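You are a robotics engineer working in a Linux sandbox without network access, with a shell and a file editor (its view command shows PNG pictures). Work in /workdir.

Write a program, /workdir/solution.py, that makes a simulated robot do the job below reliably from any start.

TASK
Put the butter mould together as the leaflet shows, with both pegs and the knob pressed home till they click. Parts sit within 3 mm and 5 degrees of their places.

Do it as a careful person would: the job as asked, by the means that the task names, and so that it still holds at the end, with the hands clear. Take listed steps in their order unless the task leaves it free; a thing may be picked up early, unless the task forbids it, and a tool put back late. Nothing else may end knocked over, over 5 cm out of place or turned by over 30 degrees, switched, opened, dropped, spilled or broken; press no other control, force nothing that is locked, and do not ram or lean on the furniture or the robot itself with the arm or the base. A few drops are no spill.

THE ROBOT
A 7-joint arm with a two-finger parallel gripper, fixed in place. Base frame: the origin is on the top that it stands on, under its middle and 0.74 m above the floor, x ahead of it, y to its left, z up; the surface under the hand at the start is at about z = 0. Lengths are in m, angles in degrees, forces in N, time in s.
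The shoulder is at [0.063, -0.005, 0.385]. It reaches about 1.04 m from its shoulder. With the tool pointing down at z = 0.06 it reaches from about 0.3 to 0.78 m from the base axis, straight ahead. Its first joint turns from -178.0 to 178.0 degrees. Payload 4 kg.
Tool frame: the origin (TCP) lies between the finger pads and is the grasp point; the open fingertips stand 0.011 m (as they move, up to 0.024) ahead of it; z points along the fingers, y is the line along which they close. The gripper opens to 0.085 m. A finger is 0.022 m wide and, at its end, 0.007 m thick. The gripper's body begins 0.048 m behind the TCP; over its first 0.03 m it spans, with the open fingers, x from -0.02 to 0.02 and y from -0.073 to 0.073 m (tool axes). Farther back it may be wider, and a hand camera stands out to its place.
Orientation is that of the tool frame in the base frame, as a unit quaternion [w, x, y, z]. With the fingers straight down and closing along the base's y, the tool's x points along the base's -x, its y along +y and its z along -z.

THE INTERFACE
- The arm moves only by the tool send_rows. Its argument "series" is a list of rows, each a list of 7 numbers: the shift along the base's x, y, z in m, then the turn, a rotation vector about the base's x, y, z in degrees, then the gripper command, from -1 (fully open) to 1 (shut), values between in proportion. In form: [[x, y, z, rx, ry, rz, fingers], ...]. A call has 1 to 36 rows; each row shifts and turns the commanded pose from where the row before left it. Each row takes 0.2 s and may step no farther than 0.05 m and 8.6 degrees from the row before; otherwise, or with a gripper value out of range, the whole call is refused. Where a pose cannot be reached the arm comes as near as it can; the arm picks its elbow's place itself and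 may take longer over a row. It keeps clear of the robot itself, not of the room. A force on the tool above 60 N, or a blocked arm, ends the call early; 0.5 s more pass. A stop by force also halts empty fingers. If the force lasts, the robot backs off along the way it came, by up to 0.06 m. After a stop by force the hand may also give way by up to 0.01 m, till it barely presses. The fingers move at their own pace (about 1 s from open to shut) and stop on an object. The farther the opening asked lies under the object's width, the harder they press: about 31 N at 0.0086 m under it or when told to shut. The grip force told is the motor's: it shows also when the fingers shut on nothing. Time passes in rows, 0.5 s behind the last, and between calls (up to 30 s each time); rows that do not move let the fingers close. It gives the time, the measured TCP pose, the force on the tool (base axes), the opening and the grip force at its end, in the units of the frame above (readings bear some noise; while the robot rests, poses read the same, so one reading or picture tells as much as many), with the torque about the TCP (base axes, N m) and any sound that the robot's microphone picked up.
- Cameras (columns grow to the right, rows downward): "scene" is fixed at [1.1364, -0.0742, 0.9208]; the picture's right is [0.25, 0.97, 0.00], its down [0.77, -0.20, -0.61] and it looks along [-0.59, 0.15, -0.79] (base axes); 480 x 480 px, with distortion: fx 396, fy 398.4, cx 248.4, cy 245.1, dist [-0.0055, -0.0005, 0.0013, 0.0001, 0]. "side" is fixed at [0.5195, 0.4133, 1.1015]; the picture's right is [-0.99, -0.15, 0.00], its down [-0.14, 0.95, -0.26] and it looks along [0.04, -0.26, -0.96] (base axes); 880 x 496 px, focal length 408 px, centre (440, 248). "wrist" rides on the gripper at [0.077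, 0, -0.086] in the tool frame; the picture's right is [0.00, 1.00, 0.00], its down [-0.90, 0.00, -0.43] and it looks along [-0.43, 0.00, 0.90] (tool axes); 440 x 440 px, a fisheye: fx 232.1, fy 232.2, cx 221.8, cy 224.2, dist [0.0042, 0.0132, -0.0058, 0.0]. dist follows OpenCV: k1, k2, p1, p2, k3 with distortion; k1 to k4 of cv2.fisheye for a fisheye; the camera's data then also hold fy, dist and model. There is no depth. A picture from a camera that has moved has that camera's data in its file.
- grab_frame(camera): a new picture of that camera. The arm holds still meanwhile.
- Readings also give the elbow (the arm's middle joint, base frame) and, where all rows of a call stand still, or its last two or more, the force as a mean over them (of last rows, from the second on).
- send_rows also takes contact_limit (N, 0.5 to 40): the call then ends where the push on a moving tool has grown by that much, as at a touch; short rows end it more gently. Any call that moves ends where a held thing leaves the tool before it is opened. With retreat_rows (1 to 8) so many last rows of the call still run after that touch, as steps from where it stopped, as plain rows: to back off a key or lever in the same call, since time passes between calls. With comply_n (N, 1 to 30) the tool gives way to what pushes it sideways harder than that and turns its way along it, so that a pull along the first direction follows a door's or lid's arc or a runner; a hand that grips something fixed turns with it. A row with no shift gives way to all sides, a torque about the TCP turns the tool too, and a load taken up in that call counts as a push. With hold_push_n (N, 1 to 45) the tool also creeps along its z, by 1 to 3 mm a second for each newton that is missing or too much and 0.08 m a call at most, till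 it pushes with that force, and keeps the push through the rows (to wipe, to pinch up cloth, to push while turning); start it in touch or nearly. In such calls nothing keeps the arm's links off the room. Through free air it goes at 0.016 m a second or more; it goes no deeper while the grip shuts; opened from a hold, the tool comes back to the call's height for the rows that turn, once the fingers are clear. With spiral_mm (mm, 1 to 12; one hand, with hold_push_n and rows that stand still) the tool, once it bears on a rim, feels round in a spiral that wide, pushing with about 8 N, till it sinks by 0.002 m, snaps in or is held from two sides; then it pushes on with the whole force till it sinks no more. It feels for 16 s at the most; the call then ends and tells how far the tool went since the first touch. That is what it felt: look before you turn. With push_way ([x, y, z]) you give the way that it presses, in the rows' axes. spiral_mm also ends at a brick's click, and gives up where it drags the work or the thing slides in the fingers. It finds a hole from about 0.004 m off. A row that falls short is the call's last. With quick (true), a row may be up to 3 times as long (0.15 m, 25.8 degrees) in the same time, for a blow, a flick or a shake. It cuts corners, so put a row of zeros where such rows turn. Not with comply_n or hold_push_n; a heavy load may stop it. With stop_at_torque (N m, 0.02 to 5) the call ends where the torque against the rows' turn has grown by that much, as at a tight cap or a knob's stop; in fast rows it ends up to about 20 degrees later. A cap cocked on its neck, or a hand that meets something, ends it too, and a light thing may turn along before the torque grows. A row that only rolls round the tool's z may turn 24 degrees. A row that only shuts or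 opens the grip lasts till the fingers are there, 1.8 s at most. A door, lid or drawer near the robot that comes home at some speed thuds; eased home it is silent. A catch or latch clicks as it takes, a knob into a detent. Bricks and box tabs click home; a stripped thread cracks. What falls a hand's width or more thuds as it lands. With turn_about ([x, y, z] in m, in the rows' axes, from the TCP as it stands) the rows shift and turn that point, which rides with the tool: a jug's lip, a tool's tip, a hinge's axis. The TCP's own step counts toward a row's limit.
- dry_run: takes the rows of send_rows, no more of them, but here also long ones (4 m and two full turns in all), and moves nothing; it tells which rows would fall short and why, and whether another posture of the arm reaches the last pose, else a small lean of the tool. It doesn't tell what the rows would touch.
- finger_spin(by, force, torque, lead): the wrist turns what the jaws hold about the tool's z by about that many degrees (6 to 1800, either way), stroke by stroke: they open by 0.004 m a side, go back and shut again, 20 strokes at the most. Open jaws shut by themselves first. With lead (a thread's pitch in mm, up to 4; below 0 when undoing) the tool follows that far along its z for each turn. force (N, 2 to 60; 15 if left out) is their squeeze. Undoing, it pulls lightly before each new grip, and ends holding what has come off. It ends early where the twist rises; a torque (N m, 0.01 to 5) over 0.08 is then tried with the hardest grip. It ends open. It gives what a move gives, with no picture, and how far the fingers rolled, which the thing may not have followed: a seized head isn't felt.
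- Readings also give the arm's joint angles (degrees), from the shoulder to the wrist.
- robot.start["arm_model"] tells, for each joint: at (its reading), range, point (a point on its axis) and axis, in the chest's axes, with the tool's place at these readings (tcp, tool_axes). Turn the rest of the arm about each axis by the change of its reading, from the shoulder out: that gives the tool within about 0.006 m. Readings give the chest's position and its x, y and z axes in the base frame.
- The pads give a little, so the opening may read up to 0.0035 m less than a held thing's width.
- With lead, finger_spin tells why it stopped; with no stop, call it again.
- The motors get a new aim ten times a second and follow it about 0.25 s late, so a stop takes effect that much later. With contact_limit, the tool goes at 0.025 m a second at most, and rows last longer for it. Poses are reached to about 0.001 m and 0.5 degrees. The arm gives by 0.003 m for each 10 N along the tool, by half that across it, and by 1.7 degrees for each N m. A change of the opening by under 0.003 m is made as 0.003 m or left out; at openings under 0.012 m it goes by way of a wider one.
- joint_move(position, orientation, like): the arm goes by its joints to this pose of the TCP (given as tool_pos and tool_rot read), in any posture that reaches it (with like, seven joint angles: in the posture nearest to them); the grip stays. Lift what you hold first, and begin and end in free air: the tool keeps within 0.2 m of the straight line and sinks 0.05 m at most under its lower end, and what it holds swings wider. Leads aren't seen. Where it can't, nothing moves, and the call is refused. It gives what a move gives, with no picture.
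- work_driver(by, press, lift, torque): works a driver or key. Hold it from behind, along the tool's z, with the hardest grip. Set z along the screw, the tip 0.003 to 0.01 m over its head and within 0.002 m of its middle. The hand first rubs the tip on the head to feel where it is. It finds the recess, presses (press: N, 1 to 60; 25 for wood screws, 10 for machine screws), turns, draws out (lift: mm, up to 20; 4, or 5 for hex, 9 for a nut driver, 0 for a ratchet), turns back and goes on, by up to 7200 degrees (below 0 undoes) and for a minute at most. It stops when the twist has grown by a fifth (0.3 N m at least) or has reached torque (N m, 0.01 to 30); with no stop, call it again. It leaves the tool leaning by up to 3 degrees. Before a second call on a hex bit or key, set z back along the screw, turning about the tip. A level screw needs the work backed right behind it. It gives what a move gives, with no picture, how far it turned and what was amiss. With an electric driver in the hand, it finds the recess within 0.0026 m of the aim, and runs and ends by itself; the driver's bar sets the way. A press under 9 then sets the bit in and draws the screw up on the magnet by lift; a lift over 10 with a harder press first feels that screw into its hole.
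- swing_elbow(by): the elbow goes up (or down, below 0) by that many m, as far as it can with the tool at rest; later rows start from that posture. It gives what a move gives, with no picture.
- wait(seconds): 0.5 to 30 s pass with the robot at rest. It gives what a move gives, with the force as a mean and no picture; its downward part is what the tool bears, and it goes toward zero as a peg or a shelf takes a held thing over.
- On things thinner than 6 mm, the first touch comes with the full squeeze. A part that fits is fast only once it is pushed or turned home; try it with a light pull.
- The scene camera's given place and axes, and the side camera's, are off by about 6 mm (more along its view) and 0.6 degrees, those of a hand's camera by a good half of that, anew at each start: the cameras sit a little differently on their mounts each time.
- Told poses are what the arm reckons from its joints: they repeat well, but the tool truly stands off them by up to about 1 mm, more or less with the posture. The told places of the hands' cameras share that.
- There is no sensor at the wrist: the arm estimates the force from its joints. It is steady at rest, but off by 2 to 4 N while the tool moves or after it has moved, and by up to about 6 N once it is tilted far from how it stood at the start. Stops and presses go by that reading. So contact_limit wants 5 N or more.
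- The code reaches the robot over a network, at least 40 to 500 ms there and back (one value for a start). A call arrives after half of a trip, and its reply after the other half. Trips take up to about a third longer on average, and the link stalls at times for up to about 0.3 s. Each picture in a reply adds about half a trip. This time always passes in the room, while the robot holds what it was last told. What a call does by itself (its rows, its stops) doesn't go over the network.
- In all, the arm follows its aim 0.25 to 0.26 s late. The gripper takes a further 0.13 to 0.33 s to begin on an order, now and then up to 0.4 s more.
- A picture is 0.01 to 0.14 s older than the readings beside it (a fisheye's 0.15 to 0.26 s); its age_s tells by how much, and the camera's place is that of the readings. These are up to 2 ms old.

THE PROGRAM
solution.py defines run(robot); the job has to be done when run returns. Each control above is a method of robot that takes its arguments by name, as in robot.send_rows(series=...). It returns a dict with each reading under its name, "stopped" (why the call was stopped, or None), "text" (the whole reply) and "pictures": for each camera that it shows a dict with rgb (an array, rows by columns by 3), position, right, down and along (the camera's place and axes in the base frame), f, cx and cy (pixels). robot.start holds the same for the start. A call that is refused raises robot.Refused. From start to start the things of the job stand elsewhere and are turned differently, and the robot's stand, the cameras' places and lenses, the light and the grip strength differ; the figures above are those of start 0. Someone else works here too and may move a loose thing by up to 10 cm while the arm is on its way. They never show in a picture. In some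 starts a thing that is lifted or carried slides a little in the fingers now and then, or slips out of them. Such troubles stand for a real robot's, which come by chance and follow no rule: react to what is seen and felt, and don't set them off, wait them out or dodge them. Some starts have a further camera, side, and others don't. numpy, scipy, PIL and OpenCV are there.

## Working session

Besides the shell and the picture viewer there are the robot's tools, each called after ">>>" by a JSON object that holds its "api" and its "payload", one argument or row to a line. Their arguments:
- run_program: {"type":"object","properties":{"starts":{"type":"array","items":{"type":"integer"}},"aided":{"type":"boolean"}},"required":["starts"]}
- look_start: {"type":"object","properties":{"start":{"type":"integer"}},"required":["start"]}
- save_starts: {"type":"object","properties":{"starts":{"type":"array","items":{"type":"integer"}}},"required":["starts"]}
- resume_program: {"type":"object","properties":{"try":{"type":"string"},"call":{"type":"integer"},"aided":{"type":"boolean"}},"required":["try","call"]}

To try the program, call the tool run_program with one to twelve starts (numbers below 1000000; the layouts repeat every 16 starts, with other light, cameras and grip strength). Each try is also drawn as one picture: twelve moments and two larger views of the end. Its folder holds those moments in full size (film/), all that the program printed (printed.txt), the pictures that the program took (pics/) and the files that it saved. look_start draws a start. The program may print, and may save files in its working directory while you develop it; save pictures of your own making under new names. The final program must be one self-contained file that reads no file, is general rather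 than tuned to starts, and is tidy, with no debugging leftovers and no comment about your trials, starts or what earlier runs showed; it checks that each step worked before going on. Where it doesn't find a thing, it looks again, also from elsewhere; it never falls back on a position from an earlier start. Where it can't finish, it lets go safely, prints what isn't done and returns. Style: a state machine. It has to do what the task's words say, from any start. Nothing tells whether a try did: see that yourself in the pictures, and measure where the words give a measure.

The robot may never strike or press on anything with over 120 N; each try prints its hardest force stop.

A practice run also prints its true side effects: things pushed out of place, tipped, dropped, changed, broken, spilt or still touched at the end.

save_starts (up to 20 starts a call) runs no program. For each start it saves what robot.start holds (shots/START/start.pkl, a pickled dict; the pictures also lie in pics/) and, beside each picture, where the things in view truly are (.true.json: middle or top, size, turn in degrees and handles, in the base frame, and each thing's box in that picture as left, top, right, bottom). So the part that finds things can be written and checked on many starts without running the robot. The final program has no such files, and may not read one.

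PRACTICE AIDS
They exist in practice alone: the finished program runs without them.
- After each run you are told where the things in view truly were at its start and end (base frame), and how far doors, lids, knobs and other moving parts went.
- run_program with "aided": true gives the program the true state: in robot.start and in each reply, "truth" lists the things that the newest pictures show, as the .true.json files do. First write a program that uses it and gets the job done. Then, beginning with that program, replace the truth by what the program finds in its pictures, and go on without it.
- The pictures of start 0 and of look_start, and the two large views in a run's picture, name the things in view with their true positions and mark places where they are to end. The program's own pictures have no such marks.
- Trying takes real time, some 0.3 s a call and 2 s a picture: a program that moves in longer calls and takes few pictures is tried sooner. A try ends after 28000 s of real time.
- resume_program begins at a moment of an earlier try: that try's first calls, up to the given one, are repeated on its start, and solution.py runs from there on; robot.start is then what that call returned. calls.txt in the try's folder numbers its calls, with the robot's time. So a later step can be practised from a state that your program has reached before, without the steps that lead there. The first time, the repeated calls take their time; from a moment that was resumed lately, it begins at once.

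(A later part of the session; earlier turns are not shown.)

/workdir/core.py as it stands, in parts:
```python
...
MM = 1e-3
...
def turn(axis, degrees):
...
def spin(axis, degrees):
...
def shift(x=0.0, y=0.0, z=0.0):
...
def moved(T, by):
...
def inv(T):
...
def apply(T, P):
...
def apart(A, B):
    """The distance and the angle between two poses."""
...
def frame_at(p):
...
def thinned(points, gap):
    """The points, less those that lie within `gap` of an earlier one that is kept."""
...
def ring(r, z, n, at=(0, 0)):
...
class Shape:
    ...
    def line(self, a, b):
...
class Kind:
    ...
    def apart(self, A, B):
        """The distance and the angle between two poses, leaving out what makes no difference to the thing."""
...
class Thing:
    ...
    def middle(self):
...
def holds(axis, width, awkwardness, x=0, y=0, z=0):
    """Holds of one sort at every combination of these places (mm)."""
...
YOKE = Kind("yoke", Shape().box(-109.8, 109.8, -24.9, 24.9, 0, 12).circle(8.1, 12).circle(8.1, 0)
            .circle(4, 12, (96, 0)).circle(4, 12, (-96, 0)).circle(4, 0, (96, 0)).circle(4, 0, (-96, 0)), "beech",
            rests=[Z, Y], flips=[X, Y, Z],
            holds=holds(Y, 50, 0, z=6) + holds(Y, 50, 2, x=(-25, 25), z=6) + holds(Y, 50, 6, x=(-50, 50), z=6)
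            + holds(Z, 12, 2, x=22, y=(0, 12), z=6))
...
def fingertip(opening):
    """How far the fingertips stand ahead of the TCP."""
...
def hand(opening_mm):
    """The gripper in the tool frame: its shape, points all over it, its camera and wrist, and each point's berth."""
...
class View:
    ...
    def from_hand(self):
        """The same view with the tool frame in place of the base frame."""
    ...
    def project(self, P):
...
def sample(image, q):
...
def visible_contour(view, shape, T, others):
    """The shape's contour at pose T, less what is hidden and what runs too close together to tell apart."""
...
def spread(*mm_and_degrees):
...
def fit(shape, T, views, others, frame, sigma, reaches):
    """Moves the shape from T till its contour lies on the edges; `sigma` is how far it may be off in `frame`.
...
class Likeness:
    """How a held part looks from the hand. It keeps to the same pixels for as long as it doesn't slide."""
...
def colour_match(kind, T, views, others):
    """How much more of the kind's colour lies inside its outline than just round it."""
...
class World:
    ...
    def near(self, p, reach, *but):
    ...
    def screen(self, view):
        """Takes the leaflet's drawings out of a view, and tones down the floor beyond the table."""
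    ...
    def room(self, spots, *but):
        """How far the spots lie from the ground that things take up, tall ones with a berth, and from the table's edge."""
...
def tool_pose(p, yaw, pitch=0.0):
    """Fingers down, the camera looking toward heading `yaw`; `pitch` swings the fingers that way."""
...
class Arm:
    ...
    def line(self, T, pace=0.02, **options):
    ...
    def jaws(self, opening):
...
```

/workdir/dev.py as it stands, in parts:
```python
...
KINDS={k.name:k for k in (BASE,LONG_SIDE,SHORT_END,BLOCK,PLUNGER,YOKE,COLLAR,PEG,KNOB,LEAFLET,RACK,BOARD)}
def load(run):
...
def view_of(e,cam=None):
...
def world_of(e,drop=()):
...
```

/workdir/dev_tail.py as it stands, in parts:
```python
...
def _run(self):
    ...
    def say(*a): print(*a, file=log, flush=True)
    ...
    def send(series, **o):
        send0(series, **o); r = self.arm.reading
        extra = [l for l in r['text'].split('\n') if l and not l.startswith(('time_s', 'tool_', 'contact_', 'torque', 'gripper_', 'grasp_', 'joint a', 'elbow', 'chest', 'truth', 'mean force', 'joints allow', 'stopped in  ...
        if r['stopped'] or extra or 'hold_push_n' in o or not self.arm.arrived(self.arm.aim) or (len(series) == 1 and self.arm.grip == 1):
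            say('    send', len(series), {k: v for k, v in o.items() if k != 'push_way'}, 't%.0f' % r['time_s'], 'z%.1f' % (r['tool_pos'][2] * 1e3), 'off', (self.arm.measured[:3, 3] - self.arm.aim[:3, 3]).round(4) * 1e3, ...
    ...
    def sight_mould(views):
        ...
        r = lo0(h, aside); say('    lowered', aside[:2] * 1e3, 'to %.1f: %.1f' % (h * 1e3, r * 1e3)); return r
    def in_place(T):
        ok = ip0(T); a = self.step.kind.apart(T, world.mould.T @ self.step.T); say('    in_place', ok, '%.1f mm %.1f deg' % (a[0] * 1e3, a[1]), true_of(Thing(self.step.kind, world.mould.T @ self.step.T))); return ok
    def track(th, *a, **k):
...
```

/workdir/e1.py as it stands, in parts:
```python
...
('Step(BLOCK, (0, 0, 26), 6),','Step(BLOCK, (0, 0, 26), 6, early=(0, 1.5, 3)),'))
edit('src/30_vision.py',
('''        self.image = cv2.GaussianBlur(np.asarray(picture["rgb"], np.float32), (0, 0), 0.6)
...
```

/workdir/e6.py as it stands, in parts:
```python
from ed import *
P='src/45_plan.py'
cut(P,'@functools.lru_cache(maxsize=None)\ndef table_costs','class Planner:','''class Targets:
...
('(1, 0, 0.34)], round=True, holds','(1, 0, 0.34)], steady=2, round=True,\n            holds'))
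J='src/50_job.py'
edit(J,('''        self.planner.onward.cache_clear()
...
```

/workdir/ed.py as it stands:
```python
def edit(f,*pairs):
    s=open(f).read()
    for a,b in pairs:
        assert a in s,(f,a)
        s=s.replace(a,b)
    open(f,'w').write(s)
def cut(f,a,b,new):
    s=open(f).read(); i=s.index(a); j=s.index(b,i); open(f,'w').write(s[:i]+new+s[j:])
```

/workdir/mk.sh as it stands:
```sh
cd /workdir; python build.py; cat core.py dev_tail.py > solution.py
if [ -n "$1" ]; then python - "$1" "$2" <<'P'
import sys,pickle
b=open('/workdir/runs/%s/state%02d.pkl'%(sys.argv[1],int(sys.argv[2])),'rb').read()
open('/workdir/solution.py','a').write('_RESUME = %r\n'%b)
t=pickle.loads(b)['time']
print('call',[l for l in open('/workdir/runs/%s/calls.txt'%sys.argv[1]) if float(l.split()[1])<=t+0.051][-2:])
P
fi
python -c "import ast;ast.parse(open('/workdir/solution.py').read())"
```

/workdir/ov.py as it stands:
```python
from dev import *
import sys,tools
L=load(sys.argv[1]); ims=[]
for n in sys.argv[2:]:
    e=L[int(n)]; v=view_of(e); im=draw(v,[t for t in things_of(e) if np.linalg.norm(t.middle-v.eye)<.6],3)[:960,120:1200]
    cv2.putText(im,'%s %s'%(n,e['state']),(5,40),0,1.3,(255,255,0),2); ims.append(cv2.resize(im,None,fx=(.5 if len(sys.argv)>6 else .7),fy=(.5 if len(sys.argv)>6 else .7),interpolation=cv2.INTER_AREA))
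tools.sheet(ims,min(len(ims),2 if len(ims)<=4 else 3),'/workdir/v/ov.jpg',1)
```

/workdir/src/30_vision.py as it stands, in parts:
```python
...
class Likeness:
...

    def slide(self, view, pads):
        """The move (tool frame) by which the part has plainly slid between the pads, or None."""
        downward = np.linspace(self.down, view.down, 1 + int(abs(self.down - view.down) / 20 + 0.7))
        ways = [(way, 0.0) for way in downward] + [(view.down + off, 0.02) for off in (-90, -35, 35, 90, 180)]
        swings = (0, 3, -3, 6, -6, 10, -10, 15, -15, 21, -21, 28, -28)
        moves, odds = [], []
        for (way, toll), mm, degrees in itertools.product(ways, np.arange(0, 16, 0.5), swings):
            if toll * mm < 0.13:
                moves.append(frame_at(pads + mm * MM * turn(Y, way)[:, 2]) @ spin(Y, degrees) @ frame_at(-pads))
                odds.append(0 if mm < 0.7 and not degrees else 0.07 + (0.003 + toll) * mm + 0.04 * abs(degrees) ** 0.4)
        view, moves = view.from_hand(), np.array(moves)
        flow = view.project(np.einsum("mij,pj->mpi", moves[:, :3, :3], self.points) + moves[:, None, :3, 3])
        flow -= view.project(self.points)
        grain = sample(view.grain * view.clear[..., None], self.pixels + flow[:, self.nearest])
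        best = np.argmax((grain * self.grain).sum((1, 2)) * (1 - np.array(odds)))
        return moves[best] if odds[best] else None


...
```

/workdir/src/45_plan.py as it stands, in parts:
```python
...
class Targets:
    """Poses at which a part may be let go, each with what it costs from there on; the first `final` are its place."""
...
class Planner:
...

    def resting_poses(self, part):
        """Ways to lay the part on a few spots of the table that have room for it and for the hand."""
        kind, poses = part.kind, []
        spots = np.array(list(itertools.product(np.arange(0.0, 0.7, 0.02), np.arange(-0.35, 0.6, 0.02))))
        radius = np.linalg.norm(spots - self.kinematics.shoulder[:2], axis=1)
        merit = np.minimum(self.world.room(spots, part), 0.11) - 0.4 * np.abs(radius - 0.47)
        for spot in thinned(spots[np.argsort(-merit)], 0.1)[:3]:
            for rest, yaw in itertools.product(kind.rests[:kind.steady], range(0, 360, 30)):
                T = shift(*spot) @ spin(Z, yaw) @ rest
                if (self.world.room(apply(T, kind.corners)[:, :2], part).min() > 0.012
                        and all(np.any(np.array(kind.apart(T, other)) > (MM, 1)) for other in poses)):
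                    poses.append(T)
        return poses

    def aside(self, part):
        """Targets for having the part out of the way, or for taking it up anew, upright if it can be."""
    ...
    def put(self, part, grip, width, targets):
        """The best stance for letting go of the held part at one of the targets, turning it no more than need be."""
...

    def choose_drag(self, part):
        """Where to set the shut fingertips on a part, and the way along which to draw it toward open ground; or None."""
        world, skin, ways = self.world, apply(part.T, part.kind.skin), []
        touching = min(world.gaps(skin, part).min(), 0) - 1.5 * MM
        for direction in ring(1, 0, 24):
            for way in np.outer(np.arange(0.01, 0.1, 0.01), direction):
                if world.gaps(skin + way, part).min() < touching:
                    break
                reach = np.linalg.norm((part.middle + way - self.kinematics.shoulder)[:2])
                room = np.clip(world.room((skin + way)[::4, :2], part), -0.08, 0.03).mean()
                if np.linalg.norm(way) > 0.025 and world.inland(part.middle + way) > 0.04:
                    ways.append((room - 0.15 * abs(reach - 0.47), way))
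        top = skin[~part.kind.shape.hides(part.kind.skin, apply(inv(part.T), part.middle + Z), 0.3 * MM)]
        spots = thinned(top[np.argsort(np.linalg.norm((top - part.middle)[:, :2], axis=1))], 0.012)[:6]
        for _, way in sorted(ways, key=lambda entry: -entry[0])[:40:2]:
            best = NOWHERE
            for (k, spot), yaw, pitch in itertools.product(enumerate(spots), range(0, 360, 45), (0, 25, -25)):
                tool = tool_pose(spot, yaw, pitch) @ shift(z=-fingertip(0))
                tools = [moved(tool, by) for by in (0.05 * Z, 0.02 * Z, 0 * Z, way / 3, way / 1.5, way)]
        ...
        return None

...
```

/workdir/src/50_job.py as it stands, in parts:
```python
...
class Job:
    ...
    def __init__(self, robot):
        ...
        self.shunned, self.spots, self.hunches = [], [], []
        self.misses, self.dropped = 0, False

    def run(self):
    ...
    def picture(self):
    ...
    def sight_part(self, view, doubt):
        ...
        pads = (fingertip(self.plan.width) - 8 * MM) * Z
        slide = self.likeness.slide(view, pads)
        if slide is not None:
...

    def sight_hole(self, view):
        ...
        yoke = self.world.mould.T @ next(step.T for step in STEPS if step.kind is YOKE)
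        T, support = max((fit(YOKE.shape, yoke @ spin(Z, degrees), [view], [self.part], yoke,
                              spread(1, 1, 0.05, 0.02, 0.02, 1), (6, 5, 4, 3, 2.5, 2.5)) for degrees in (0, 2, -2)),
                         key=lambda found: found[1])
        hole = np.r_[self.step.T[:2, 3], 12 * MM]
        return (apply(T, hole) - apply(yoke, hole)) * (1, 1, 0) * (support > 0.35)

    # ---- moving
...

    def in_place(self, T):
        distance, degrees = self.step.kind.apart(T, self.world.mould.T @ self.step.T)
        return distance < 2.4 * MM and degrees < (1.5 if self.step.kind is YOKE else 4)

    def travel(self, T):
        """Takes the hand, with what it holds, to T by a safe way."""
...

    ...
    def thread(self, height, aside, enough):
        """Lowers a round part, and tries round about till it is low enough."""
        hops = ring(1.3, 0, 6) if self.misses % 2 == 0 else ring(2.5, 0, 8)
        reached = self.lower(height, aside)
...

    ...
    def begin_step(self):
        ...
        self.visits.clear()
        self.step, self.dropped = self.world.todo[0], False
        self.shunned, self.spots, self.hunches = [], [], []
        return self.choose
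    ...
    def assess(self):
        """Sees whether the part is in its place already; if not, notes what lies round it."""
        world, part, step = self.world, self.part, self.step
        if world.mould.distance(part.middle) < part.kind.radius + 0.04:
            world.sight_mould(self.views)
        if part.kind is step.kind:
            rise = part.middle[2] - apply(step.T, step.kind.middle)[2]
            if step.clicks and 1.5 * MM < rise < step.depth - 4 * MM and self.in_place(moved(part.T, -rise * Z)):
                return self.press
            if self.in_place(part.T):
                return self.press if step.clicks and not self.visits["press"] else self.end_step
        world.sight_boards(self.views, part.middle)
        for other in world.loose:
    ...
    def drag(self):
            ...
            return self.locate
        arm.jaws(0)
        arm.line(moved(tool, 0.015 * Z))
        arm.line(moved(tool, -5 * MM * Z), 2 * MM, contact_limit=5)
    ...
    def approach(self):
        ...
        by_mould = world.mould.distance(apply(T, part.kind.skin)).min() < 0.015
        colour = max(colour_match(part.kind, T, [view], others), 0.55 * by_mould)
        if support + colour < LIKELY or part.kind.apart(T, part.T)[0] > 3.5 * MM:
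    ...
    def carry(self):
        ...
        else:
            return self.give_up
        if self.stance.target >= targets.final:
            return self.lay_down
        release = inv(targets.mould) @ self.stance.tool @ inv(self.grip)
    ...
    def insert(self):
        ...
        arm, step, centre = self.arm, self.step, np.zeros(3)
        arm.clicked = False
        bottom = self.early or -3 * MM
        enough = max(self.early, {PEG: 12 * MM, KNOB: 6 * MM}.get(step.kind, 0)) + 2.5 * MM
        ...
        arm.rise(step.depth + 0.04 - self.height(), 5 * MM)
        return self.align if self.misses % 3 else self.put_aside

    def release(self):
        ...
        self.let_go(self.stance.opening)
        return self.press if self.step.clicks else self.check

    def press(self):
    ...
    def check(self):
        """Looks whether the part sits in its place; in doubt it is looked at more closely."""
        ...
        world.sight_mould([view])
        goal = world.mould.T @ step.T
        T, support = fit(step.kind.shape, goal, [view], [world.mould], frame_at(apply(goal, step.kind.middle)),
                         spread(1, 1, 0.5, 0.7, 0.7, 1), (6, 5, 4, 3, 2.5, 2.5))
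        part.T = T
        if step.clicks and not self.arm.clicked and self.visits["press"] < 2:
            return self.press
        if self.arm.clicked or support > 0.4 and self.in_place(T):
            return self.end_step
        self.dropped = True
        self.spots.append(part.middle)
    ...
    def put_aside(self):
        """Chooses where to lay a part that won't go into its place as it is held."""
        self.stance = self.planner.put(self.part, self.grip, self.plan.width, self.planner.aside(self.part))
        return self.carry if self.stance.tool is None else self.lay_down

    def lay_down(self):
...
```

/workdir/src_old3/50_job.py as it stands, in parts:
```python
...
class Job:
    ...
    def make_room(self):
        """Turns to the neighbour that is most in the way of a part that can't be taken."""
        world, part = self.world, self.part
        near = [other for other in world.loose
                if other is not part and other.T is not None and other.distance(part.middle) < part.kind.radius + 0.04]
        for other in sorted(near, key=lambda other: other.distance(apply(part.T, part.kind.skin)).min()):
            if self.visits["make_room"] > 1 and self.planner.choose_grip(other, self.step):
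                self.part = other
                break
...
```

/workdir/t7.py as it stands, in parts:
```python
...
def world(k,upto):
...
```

```bash
cd /workdir && cat > h1.py <<'P'
from r2 import *
H=pickle.load(open('v/holds.pkl','rb'))
def vw(e):
    e=dict(e); e['image']=cv2.imdecode(e['jpg'],1); return view_of(e)
def table(lk,view,kind,seat):
    """likeness and model-edge scores over gravity slides"""
    ways=np.linspace(lk.down,view.down,1+int(abs(lk.down-view.down)/15+.7)); M=[np.zeros(3)]+[mm*MM*turn(Y,w)[:,2] for w in ways for mm in np.arange(.5,16,.5)]; M=np.array(M)
    v=view.from_hand(); flow=v.project(lk.points+M[:,None])-v.project(lk.points)
    like=(sample(v.grain*v.clear[...,None],lk.pixels+flow[:,lk.nearest])*lk.grain).sum((1,2))/len(lk.pixels)
    loc,n=visible_contour(v,kind.shape,seat,[]); q=v.project(apply(seat,loc)+M[:,None]); g=np.c_[n[:,0]**2-n[:,1]**2,2*n[:,0]*n[:,1]]
    edge=np.clip((sample(v.grain*v.clear[...,None],q)*g).sum(2),0,None).mean(1)
    return M,like,edge
if __name__=='__main__':
  rows=[]
  for h in H:
    S=h['shots']; k=KINDS[h['part']]
    if len(S)<2 or S[0]['true'] is None: continue
    seat=inv(S[0]['plan_grip']); lk=Likeness(vw(S[0]),k,seat); c0=apply(inv(S[0]['tool']),S[0]['true']['centre'])
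    for e in S[1:5]:
        if e['true'] is None: continue
        d=(apply(inv(e['tool']),e['true']['centre'])-c0)*1e3
        M,like,edge=table(lk,vw(e),k,seat); far=np.linalg.norm(M,axis=1)>1.6*MM; near=np.linalg.norm(M,axis=1)<.7*MM
        i=np.argmax(np.where(far,like,-9)); j=np.argmax(np.where(far,edge,-9))
        rows.append((h['run'][2:],e['n'],k.name,d,like[near].max(),like[i],M[i]*1e3,edge[near].max(),edge[i],edge[j],M[j]*1e3))
  pickle.dump(rows,open('v/h1.pkl','wb'))
  for r in rows:
    real=np.linalg.norm(r[3])>1.9
    if real or r[5]>1.0*r[4]: print(r[0],r[1],r[2],'REAL' if real else '',r[3][::2].round(1),'like %.2f>%.2f'%r[4:6],r[6][::2].round(1),'edge %.2f>%.2f best %.2f'%r[7:10],r[10][::2].round(1))
  for k in KINDS:
    a=np.array([(r[5]/r[4],r[9]/r[7],r[4],r[7]) for r in rows if r[2]==k and np.linalg.norm(r[3])<1.5])
    if len(a): print(k,len(a),'like ratio',np.percentile(a[:,0],[50,90,100]),'edge ratio',np.percentile(a[:,1],[50,90,100]),'still like',np.percentile(a[:,2],[0,10,50]),'edge',np.percentile(a[:,3],[0,10,50]))
P
python h1.py 2>&1 | cut -c1-170
```

```text
7_start33 26 long side REAL [-1.  10.8] like 0.38>0.58 [ 0. 10.] edge 0.57>0.73 best 0.87 [ 0. 13.]
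7_start33 27 long side REAL [-0.5 10.6] like 0.32>0.45 [ 0. 10.] edge 0.48>0.59 best 0.73 [ 0.  12.5]
7_start33 28 long side REAL [-1.1 10.6] like 0.33>0.46 [ 0. 10.] edge 0.49>0.63 best 0.76 [ 0.  12.5]
7_start33 29 long side REAL [-1.3 10.1] like 0.34>0.46 [ 0. 10.] edge 0.53>0.64 best 0.76 [ 0.  12.5]
7_start47 22 carved block REAL [-0.3  5.4] like 0.42>0.86 [-0.  5.] edge 0.56>0.73 best 0.75 [-0.   5.5]
7_start47 23 carved block REAL [-0.1  4.3] like 0.45>0.86 [-0.  5.] edge 0.48>0.84 best 0.87 [-0.   5.5]
8_start35 93 long side REAL [0.3 0.1] like 0.35>0.31 [-0.3  2. ] edge 0.68>0.65 best 0.80 [-2.7  6.5]
8_start36 201 yoke  [ 0.3 -0.8] like 0.42>0.57 [-0.8  3.4] edge 0.51>0.64 best 0.64 [-0.8  3.4]
1_start39 180 peg  [0.  0.5] like 0.49>0.49 [-0.5  1.9] edge 0.62>0.71 best 0.79 [-1.   3.9]
1_start39 203 peg  [0. 0.] like 0.49>0.50 [-1.   3.9] edge 0.69>0.69 best 0.72 [-2.1  8.2]
1_start39 205 peg  [-0.   0.1] like 0.48>0.51 [-1.2  4.8] edge 0.72>0.69 best 0.73 [-2.2  8.7]
1_start40 168 peg  [ 0.3 -0. ] like 0.45>0.45 [-1.   1.7] edge 0.84>0.81 best 0.85 [-1.8  1.8]
1_start40 169 peg  [-0.2 -0. ] like 0.36>0.36 [-1.3  2.2] edge 0.88>0.86 best 0.89 [-1.4  1.4]
1_start41 26 carved block REAL [0.3 7. ] like 0.32>0.74 [-0.   7.5] edge 0.23>0.80 best 0.81 [-0.  9.]
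1_start41 27 carved block REAL [-0.1  6.9] like 0.31>0.74 [-0.   7.5] edge 0.38>0.82 best 0.82 [-0.  8.]
1_start41 28 carved block REAL [-0.   7.4] like 0.33>0.74 [-0.   7.5] edge 0.38>0.78 best 0.82 [-0.   8.5]
1_start41 37 long side  [0.6 1.7] like 0.47>0.49 [0.  2.5] edge 0.70>0.81 best 0.81 [0. 3.]
1_start41 38 long side REAL [-0.   1.9] like 0.48>0.50 [0.  2.5] edge 0.74>0.83 best 0.84 [0. 3.]
1_start41 63 short end REAL [1.1 4.6] like 0.30>0.40 [2.1 5.1] edge 0.70>0.77 best 0.82 [1.5 3.7]
1_start41 64 short end REAL [1.4 5. ] like 0.30>0.40 [2.1 5.1] edge 0.68>0.73 best 0.83 [1.5 3.7]
1_start41 65 short end REAL [1.7 4.5] like 0.30>0.41 [2.1 5.1] edge 0.75>0.74 best 0.84 [1.5 3.7]
1_start41 123 peg REAL [0.7 2.9] like 0.44>0.51 [-0.9  3.9] edge 0.67>0.84 best 0.84 [-0.8  3.4]
1_start41 124 peg REAL [0.6 2.9] like 0.45>0.51 [-0.9  3.9] edge 0.67>0.83 best 0.83 [-0.8  3.4]
1_start41 125 peg REAL [0.4 3. ] like 0.44>0.48 [-0.9  3.9] edge 0.78>0.84 best 0.84 [-0.9  3.9]
1_start42 97 peg  [-0.   0.5] like 0.26>0.26 [-1.6  1.2] edge 0.77>0.76 best 0.78 [-2.1  2.8]
long side 61 like ratio [0.86 0.88 0.92] edge ratio [0.94 1.02 1.23] still like [0.33 0.47 0.58] edge [0.57 0.69 0.8 ]
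short end 86 like ratio [0.87 0.92 0.94] edge ratio [0.91 0.99 1.02] still like [0.31 0.32 0.41] edge [0.59 0.67 0.8 ]
carved block 46 like ratio [0.68 0.75 0.86] edge ratio [0.98 1.39 1.52] still like [0.92 0.97 0.98] edge [0.46 0.61 0.79]
plunger 33 like ratio [0.84 0.89 0.92] edge ratio [0.88 0.95 0.97] still like [0.45 0.5  0.66] edge [0.62 0.68 0.77]
yoke 33 like ratio [0.79 0.83 1.35] edge ratio [0.83 0.91 1.24] still like [0.42 0.54 0.73] edge [0.51 0.8  0.84]
collar 14 like ratio [0.58 0.65 0.69] edge ratio [0.67 0.81 0.82] still like [0.54 0.55 0.68] edge [0.64 0.7  0.76]
peg 81 like ratio [0.87 0.99 1.07] edge ratio [0.93 1.05 1.27] still like [0.23 0.3  0.62] edge [0.53 0.64 0.78]
knob 14 like ratio [0.7  0.74 0.75] edge ratio [0.79 0.85 0.9 ] still like [0.2  0.21 0.45] edge [0.78 0.79 0.91]
```

```bash
cd /workdir && cat > t1.py <<'P'
from r2 import *
for run in sys.argv[1:]:
  L=load(run); out=[]
  for e in L:
    if e['state']!='approach': continue
    W=world_of(e); v=W.screen(view_of(e)); k=KINDS[e['part']]; part=min([t for t in W.loose if t.kind is k],key=lambda t:np.linalg.norm(t.middle-e['tool'][:3,3])); others=W.near(part.middle,k.radius+.08,part)
    T,s=fit(k.shape,part.T,[v],[o for o in others if o.kind.colour!='slate'],frame_at(part.middle),spread(1,1,.03,.02,.02,1),(6,5,4,3,2.5,2.5))
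    c=colour_match(k,T,[v],others); U=moved(part.T,np.array([.03,.03,0])); 
    if s+c<1.0 : print(run,e['n'],k.name,'%.2f %.2f'%(s,c),'%.1f'%(k.apart(T,part.T)[0]*1e3))
P
python t1.py 021_start39 021_start40 021_start41 021_start42; python ov.py 021_start42 99 107 116 134
```

```text
021_start41 88 yoke 0.65 -0.02 0.0
021_start42 107 peg 0.55 0.20 0.8
021_start42 116 peg 0.56 0.20 0.7
021_start42 125 peg 0.62 0.17 0.7
021_start42 134 peg 0.59 0.17 0.9
021_start42 143 peg 0.64 0.17 0.0
021_start42 181 knob 0.48 0.40 0.2
```

View /workdir/v/ov.jpg

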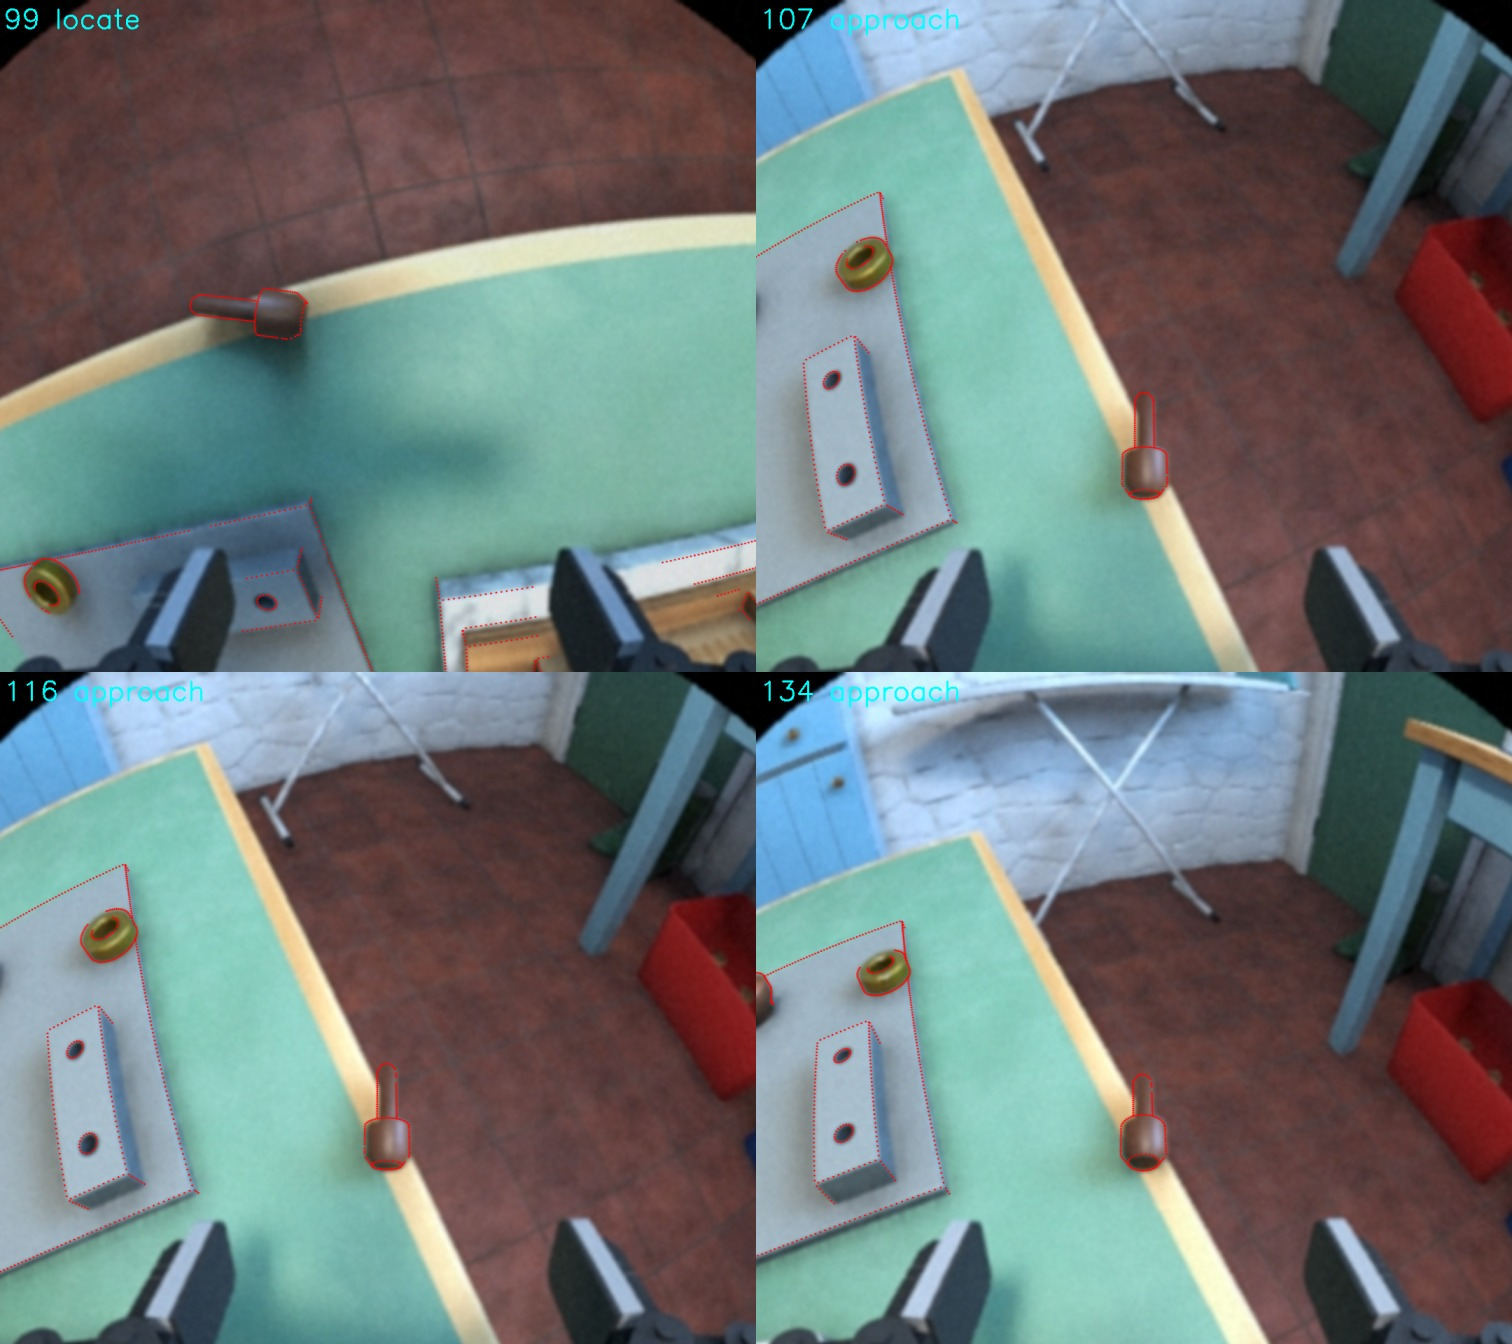

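```bash
cd /workdir && python - <<'P'
from ed import *
cut('src/30_vision.py','    def slide(self, view, pads):','        moves, odds = [], []','''    def slide(self, view, pads, knocked):
        """The move (tool frame) by which the part has plainly slid between the pads, or None.

        By its own weight it only slides down; a part that was `knocked` may have gone any way, and swung.
        """
        downward = np.linspace(self.down, view.down, 1 + int(abs(self.down - view.down) / 15 + 0.7))
        ways = [(way, 0.0) for way in downward] + [(view.down + off, 0.02) for off in (-90, -35, 35, 90, 180) if knocked]
        swings = (0, 3, -3, 6, -6, 10, -10, 15, -15, 21, -21, 28, -28) if knocked else (0,)
''')
edit('src/45_plan.py',
('''    def resting_poses(self, part):
        """Ways to lay the part on a few spots of the table that have room for it and for the hand."""
        kind, poses = part.kind, []
        spots = np.array(list(itertools.product(np.arange(0.0, 0.7, 0.02), np.arange(-0.35, 0.6, 0.02))))
        radius = np.linalg.norm(spots - self.kinematics.shoulder[:2], axis=1)
        merit = np.minimum(self.world.room(spots, part), 0.11) - 0.4 * np.abs(radius - 0.47)
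        for spot in thinned(spots[np.argsort(-merit)], 0.1)[:3]:
''','''    def free_spots(self, part):
        """A few spots of the table that have room for the part and for the hand."""
        spots = np.array(list(itertools.product(np.arange(0.0, 0.7, 0.02), np.arange(-0.35, 0.6, 0.02))))
        radius = np.linalg.norm(spots - self.kinematics.shoulder[:2], axis=1)
        merit = np.minimum(self.world.room(spots, part), 0.11) - 0.4 * np.abs(radius - 0.47)
        return thinned(spots[np.argsort(-merit)], 0.1)[:3]

    def resting_poses(self, part):
        """Ways to lay the part on the free spots."""
        kind, poses = part.kind, []
        for spot in self.free_spots(part):
'''),
('''    def choose_drag(self, part):''','''    def put_down(self, part, grip, width):
        """The best stance for laying the held part on the table, or else for setting it down just as it is held."""
        stance = self.put(part, grip, width, self.aside(part))
        if stance.tool is not None:
            return stance
        poses = []
        for spot, yaw in itertools.product(self.free_spots(part), range(0, 360, 30)):
            T = tool_pose(np.r_[spot, 0], yaw) @ inv(grip)
            poses.append(moved(T, max(-apply(T, part.kind.corners)[:, 2].min(), fingertip(width) + 2 * MM) * Z))
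        return self.put(part, grip, width, Targets(self, part, np.array(poses), np.zeros(len(poses)), 0))

    def choose_drag(self, part):'''))
edit('src/50_job.py',
("        self.misses, self.dropped = 0, False\n","        self.misses, self.presses, self.dropped = 0, 0, False\n"),
("self.likeness.slide(view, pads)","self.likeness.slide(view, pads, knocked=self.misses and not kind.round)"),
('''        T, support = max((fit(YOKE.shape, yoke @ spin(Z, degrees), [view], [self.part], yoke,
                              spread(1, 1, 0.05, 0.02, 0.02, 1), (6, 5, 4, 3, 2.5, 2.5)) for degrees in (0, 2, -2)),
                         key=lambda found: found[1])
        hole = np.r_[self.step.T[:2, 3], 12 * MM]
        return (apply(T, hole) - apply(yoke, hole)) * (1, 1, 0) * (support > 0.35)
''','''        hole, found = np.r_[self.step.T[:2, 3], 12 * MM], [(0.35, yoke)]
        for pivot, degrees in itertools.product((0 * hole, -hole), (0, 1.5, -1.5, 3, -3, 5, -5)):
            T = yoke @ frame_at(pivot) @ spin(Z, degrees) @ frame_at(-pivot)
            T, support = fit(YOKE.shape, T, [view], [self.part], T, spread(1, 1, 0.05, 0.02, 0.02, 1), (6, 5, 4, 3, 2.5, 2.5))
            found.append((support - 0.01 * abs(degrees), T))
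        return (apply(max(found, key=lambda entry: entry[0])[1], hole) - apply(yoke, hole)) * (1, 1, 0)

    def in_place(self, T):
        distance, degrees = self.step.kind.apart(T, self.world.mould.T @ self.step.T)
        return distance < 2.4 * MM and degrees < (1.5 if self.step.kind is YOKE else 4)

    def verdict(self):
        """The state that follows if the part is home, or stands in its place ready to be pressed; else None."""
        part, step = self.part, self.step
        rise = part.middle[2] - apply(step.T, step.kind.middle)[2]
        if step.clicks and self.presses < 2 and rise < step.depth - 4 * MM and self.in_place(moved(part.T, -rise * Z)):
            return self.press
        return self.end_step if self.in_place(part.T) and not (step.clicks and rise > 1.5 * MM) else None
'''),
('''    def in_place(self, T):
        distance, degrees = self.step.kind.apart(T, self.world.mould.T @ self.step.T)
        return distance < 2.4 * MM and degrees < (1.5 if self.step.kind is YOKE else 4)

    def travel''','''    def travel'''),
("        self.step, self.dropped = self.world.todo[0], False\n","        self.step, self.presses, self.dropped, self.arm.clicked = self.world.todo[0], 0, False, False\n"),
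('''        world, part, step = self.world, self.part, self.step
        if world.mould.distance(part.middle) < part.kind.radius + 0.04:
            world.sight_mould(self.views)
        if part.kind is step.kind:
            rise = part.middle[2] - apply(step.T, step.kind.middle)[2]
            if step.clicks and 1.5 * MM < rise < step.depth - 4 * MM and self.in_place(moved(part.T, -rise * Z)):
                return self.press
            if self.in_place(part.T):
                return self.press if step.clicks and not self.visits["press"] else self.end_step
''','''        world, part = self.world, self.part
        if world.mould.distance(part.middle) < part.kind.radius + 0.04:
            world.sight_mould(self.views)
        if part.kind is self.step.kind and self.verdict():
            return self.verdict()
'''),
("0.55 * by_mould)","0.55 if by_mould else 0.3)"),
('''        else:
            return self.give_up
        if self.stance.target''','''        else:
            return self.put_aside
        if self.stance.target'''),
("        arm.clicked = False\n        bottom","        bottom"),
("        return self.align if self.misses % 3 else self.put_aside","        return self.align if self.misses < 2 else self.put_aside"),
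("        hops = ring(1.3, 0, 6) if self.misses % 2 == 0 else ring(2.5, 0, 8)","        hops = ring(2.5, 0, 8) if self.misses else ring(1.3, 0, 6)"),
('''        return self.press if self.step.clicks else self.check
''','''        self.presses = 0
        return self.check
'''),
('''        arm.jaws(0)
        arm.line(moved(tool, 0.022 * Z))''','''        self.presses += 1
        arm.jaws(0)
        arm.line(moved(tool, 0.022 * Z))'''),
('''        goal = world.mould.T @ step.T
        T, support = fit(step.kind.shape, goal, [view], [world.mould], frame_at(apply(goal, step.kind.middle)),
                         spread(1, 1, 0.5, 0.7, 0.7, 1), (6, 5, 4, 3, 2.5, 2.5))
        part.T = T
        if step.clicks and not self.arm.clicked and self.visits["press"] < 2:
            return self.press
        if self.arm.clicked or support > 0.4 and self.in_place(T):
            return self.end_step
''','''        seats = [world.mould.T @ shift(z=z) @ step.T for z in np.arange(0, step.depth - 4 * MM, 2.5 * MM) if step.clicks or not z]
        part.T, support = max((fit(step.kind.shape, T, [view], [world.mould], frame_at(apply(T, step.kind.middle)),
                                   spread(1, 1, 0.5, 0.7, 0.7, 1), (6, 5, 4, 3, 2.5, 2.5)) for T in seats),
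                              key=lambda found: found[1])
        if self.presses and self.arm.clicked:
            return self.end_step
        if support > 0.4 and self.verdict():
            return self.verdict()
'''),
('''        self.stance = self.planner.put(self.part, self.grip, self.plan.width, self.planner.aside(self.part))
        return self.carry if self.stance.tool is None else self.lay_down
''','''        self.stance = self.planner.put_down(self.part, self.grip, self.plan.width)
        return self.give_up if self.stance.tool is None else self.lay_down
'''),
("            stance = self.planner.put(self.part, self.grip, self.plan.width, self.planner.aside(self.part))\n","            stance = self.planner.put_down(self.part, self.grip, self.plan.width)\n"),
)
edit('dev_tail.py',("'joints allow', ","'joints allow', 'stops so far', "),
("    def in_place(T):\n        ok = ip0(T); a = self.step.kind.apart(T, world.mould.T @ self.step.T); say(","    def in_place(T):\n        ok = ip0(T); a = self.step.kind.apart(T, world.mould.T @ self.step.T); a[0] < 0.03 and say("))
P
sh mk.sh; grep -n "def check" -A22 src/50_job.py; grep -n "def verdict" -B22 -A10 src/50_job.py | head -60
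```

```text
454:    def check(self):
455-        """Looks whether the part sits in its place; in doubt it is looked at more closely."""
456-        world, step, part = self.world, self.step, self.part
457-        view = self.picture()
458-        world.sight_mould([view])
459-        seats = [world.mould.T @ shift(z=z) @ step.T for z in np.arange(0, step.depth - 4 * MM, 2.5 * MM) if step.clicks or not z]
460-        part.T, support = max((fit(step.kind.shape, T, [view], [world.mould], frame_at(apply(T, step.kind.middle)),
461-                                   spread(1, 1, 0.5, 0.7, 0.7, 1), (6, 5, 4, 3, 2.5, 2.5)) for T in seats),
462-                              key=lambda found: found[1])
463-        if self.presses and self.arm.clicked:
464-            return self.end_step
465-        if support > 0.4 and self.verdict():
466-            return self.verdict()
467-        self.dropped = True
468-        self.spots.append(part.middle)
469-        return self.inspect
470-
471-    def end_step(self):
472-        self.world.build_in(self.part, self.step)
473-        return self.begin_step
474-
475-    def put_aside(self):
476-        """Chooses where to lay a part that won't go into its place as it is held."""
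68-            seat = slide @ seat
69-            self.likeness = Likeness(view, kind, seat)
70-        if doubt:
71-            leeway = spread(0.25 * doubt, 0.15, 0.15 * doubt, 0.15, 0.2 * doubt, 0.3)
72-            seat = fit(kind.shape, seat, [view.from_hand()], [], frame_at(pads), leeway, (3 + doubt / 2, 3, 2.5, 2.5))[0]
73-        self.grip, self.part.T = inv(seat), self.arm.measured @ seat
74-        return slide is not None
75-
76-    def sight_hole(self, view):
77-        """Where the yoke's hole for the peg is, counted from its proper place."""
78-        yoke = self.world.mould.T @ next(step.T for step in STEPS if step.kind is YOKE)
79-        hole, found = np.r_[self.step.T[:2, 3], 12 * MM], [(0.35, yoke)]
80-        for pivot, degrees in itertools.product((0 * hole, -hole), (0, 1.5, -1.5, 3, -3, 5, -5)):
81-            T = yoke @ frame_at(pivot) @ spin(Z, degrees) @ frame_at(-pivot)
82-            T, support = fit(YOKE.shape, T, [view], [self.part], T, spread(1, 1, 0.05, 0.02, 0.02, 1), (6, 5, 4, 3, 2.5, 2.5))
83-            found.append((support - 0.01 * abs(degrees), T))
84-        return (apply(max(found, key=lambda entry: entry[0])[1], hole) - apply(yoke, hole)) * (1, 1, 0)
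85-
86-    def in_place(self, T):
87-        distance, degrees = self.step.kind.apart(T, self.world.mould.T @ self.step.T)
88-        return distance < 2.4 * MM and degrees < (1.5 if self.step.kind is YOKE else 4)
89-
90:    def verdict(self):
91-        """The state that follows if the part is home, or stands in its place ready to be pressed; else None."""
92-        part, step = self.part, self.step
93-        rise = part.middle[2] - apply(step.T, step.kind.middle)[2]
94-        if step.clicks and self.presses < 2 and rise < step.depth - 4 * MM and self.in_place(moved(part.T, -rise * Z)):
95-            return self.press
96-        return self.end_step if self.in_place(part.T) and not (step.clicks and rise > 1.5 * MM) else None
97-
98-    # ---- moving
99-
100-    def holding(self):
```

```bash
cd /workdir && python - <<'P'
from ed import *
cut('src/50_job.py','    def check(self):','    def end_step','''    def check(self):
        """Looks whether the part sits in its place, home or ready to be pressed; in doubt it is looked at more closely."""
        world, step, part = self.world, self.step, self.part
        if step.clicks and self.arm.clicked:
            return self.end_step if self.presses else self.press
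        view, found = self.picture(), []
        world.sight_mould([view])
        for rise in np.arange(0, step.depth - 4 * MM, 2.5 * MM) if step.clicks else [0]:
            T = world.mould.T @ shift(z=rise) @ step.T
            found.append(fit(step.kind.shape, T, [view], [world.mould], frame_at(apply(T, step.kind.middle)),
                             spread(1, 1, 0.5, 0.7, 0.7, 1), (6, 5, 4, 3, 2.5, 2.5)))
        part.T, support = max(found, key=lambda entry: entry[1])
        if support > 0.4 and self.verdict():
            return self.verdict()
        self.dropped = True
        self.spots.append(part.middle)
        return self.inspect

''')
P
sh mk.sh
```

```text
(no output)
```

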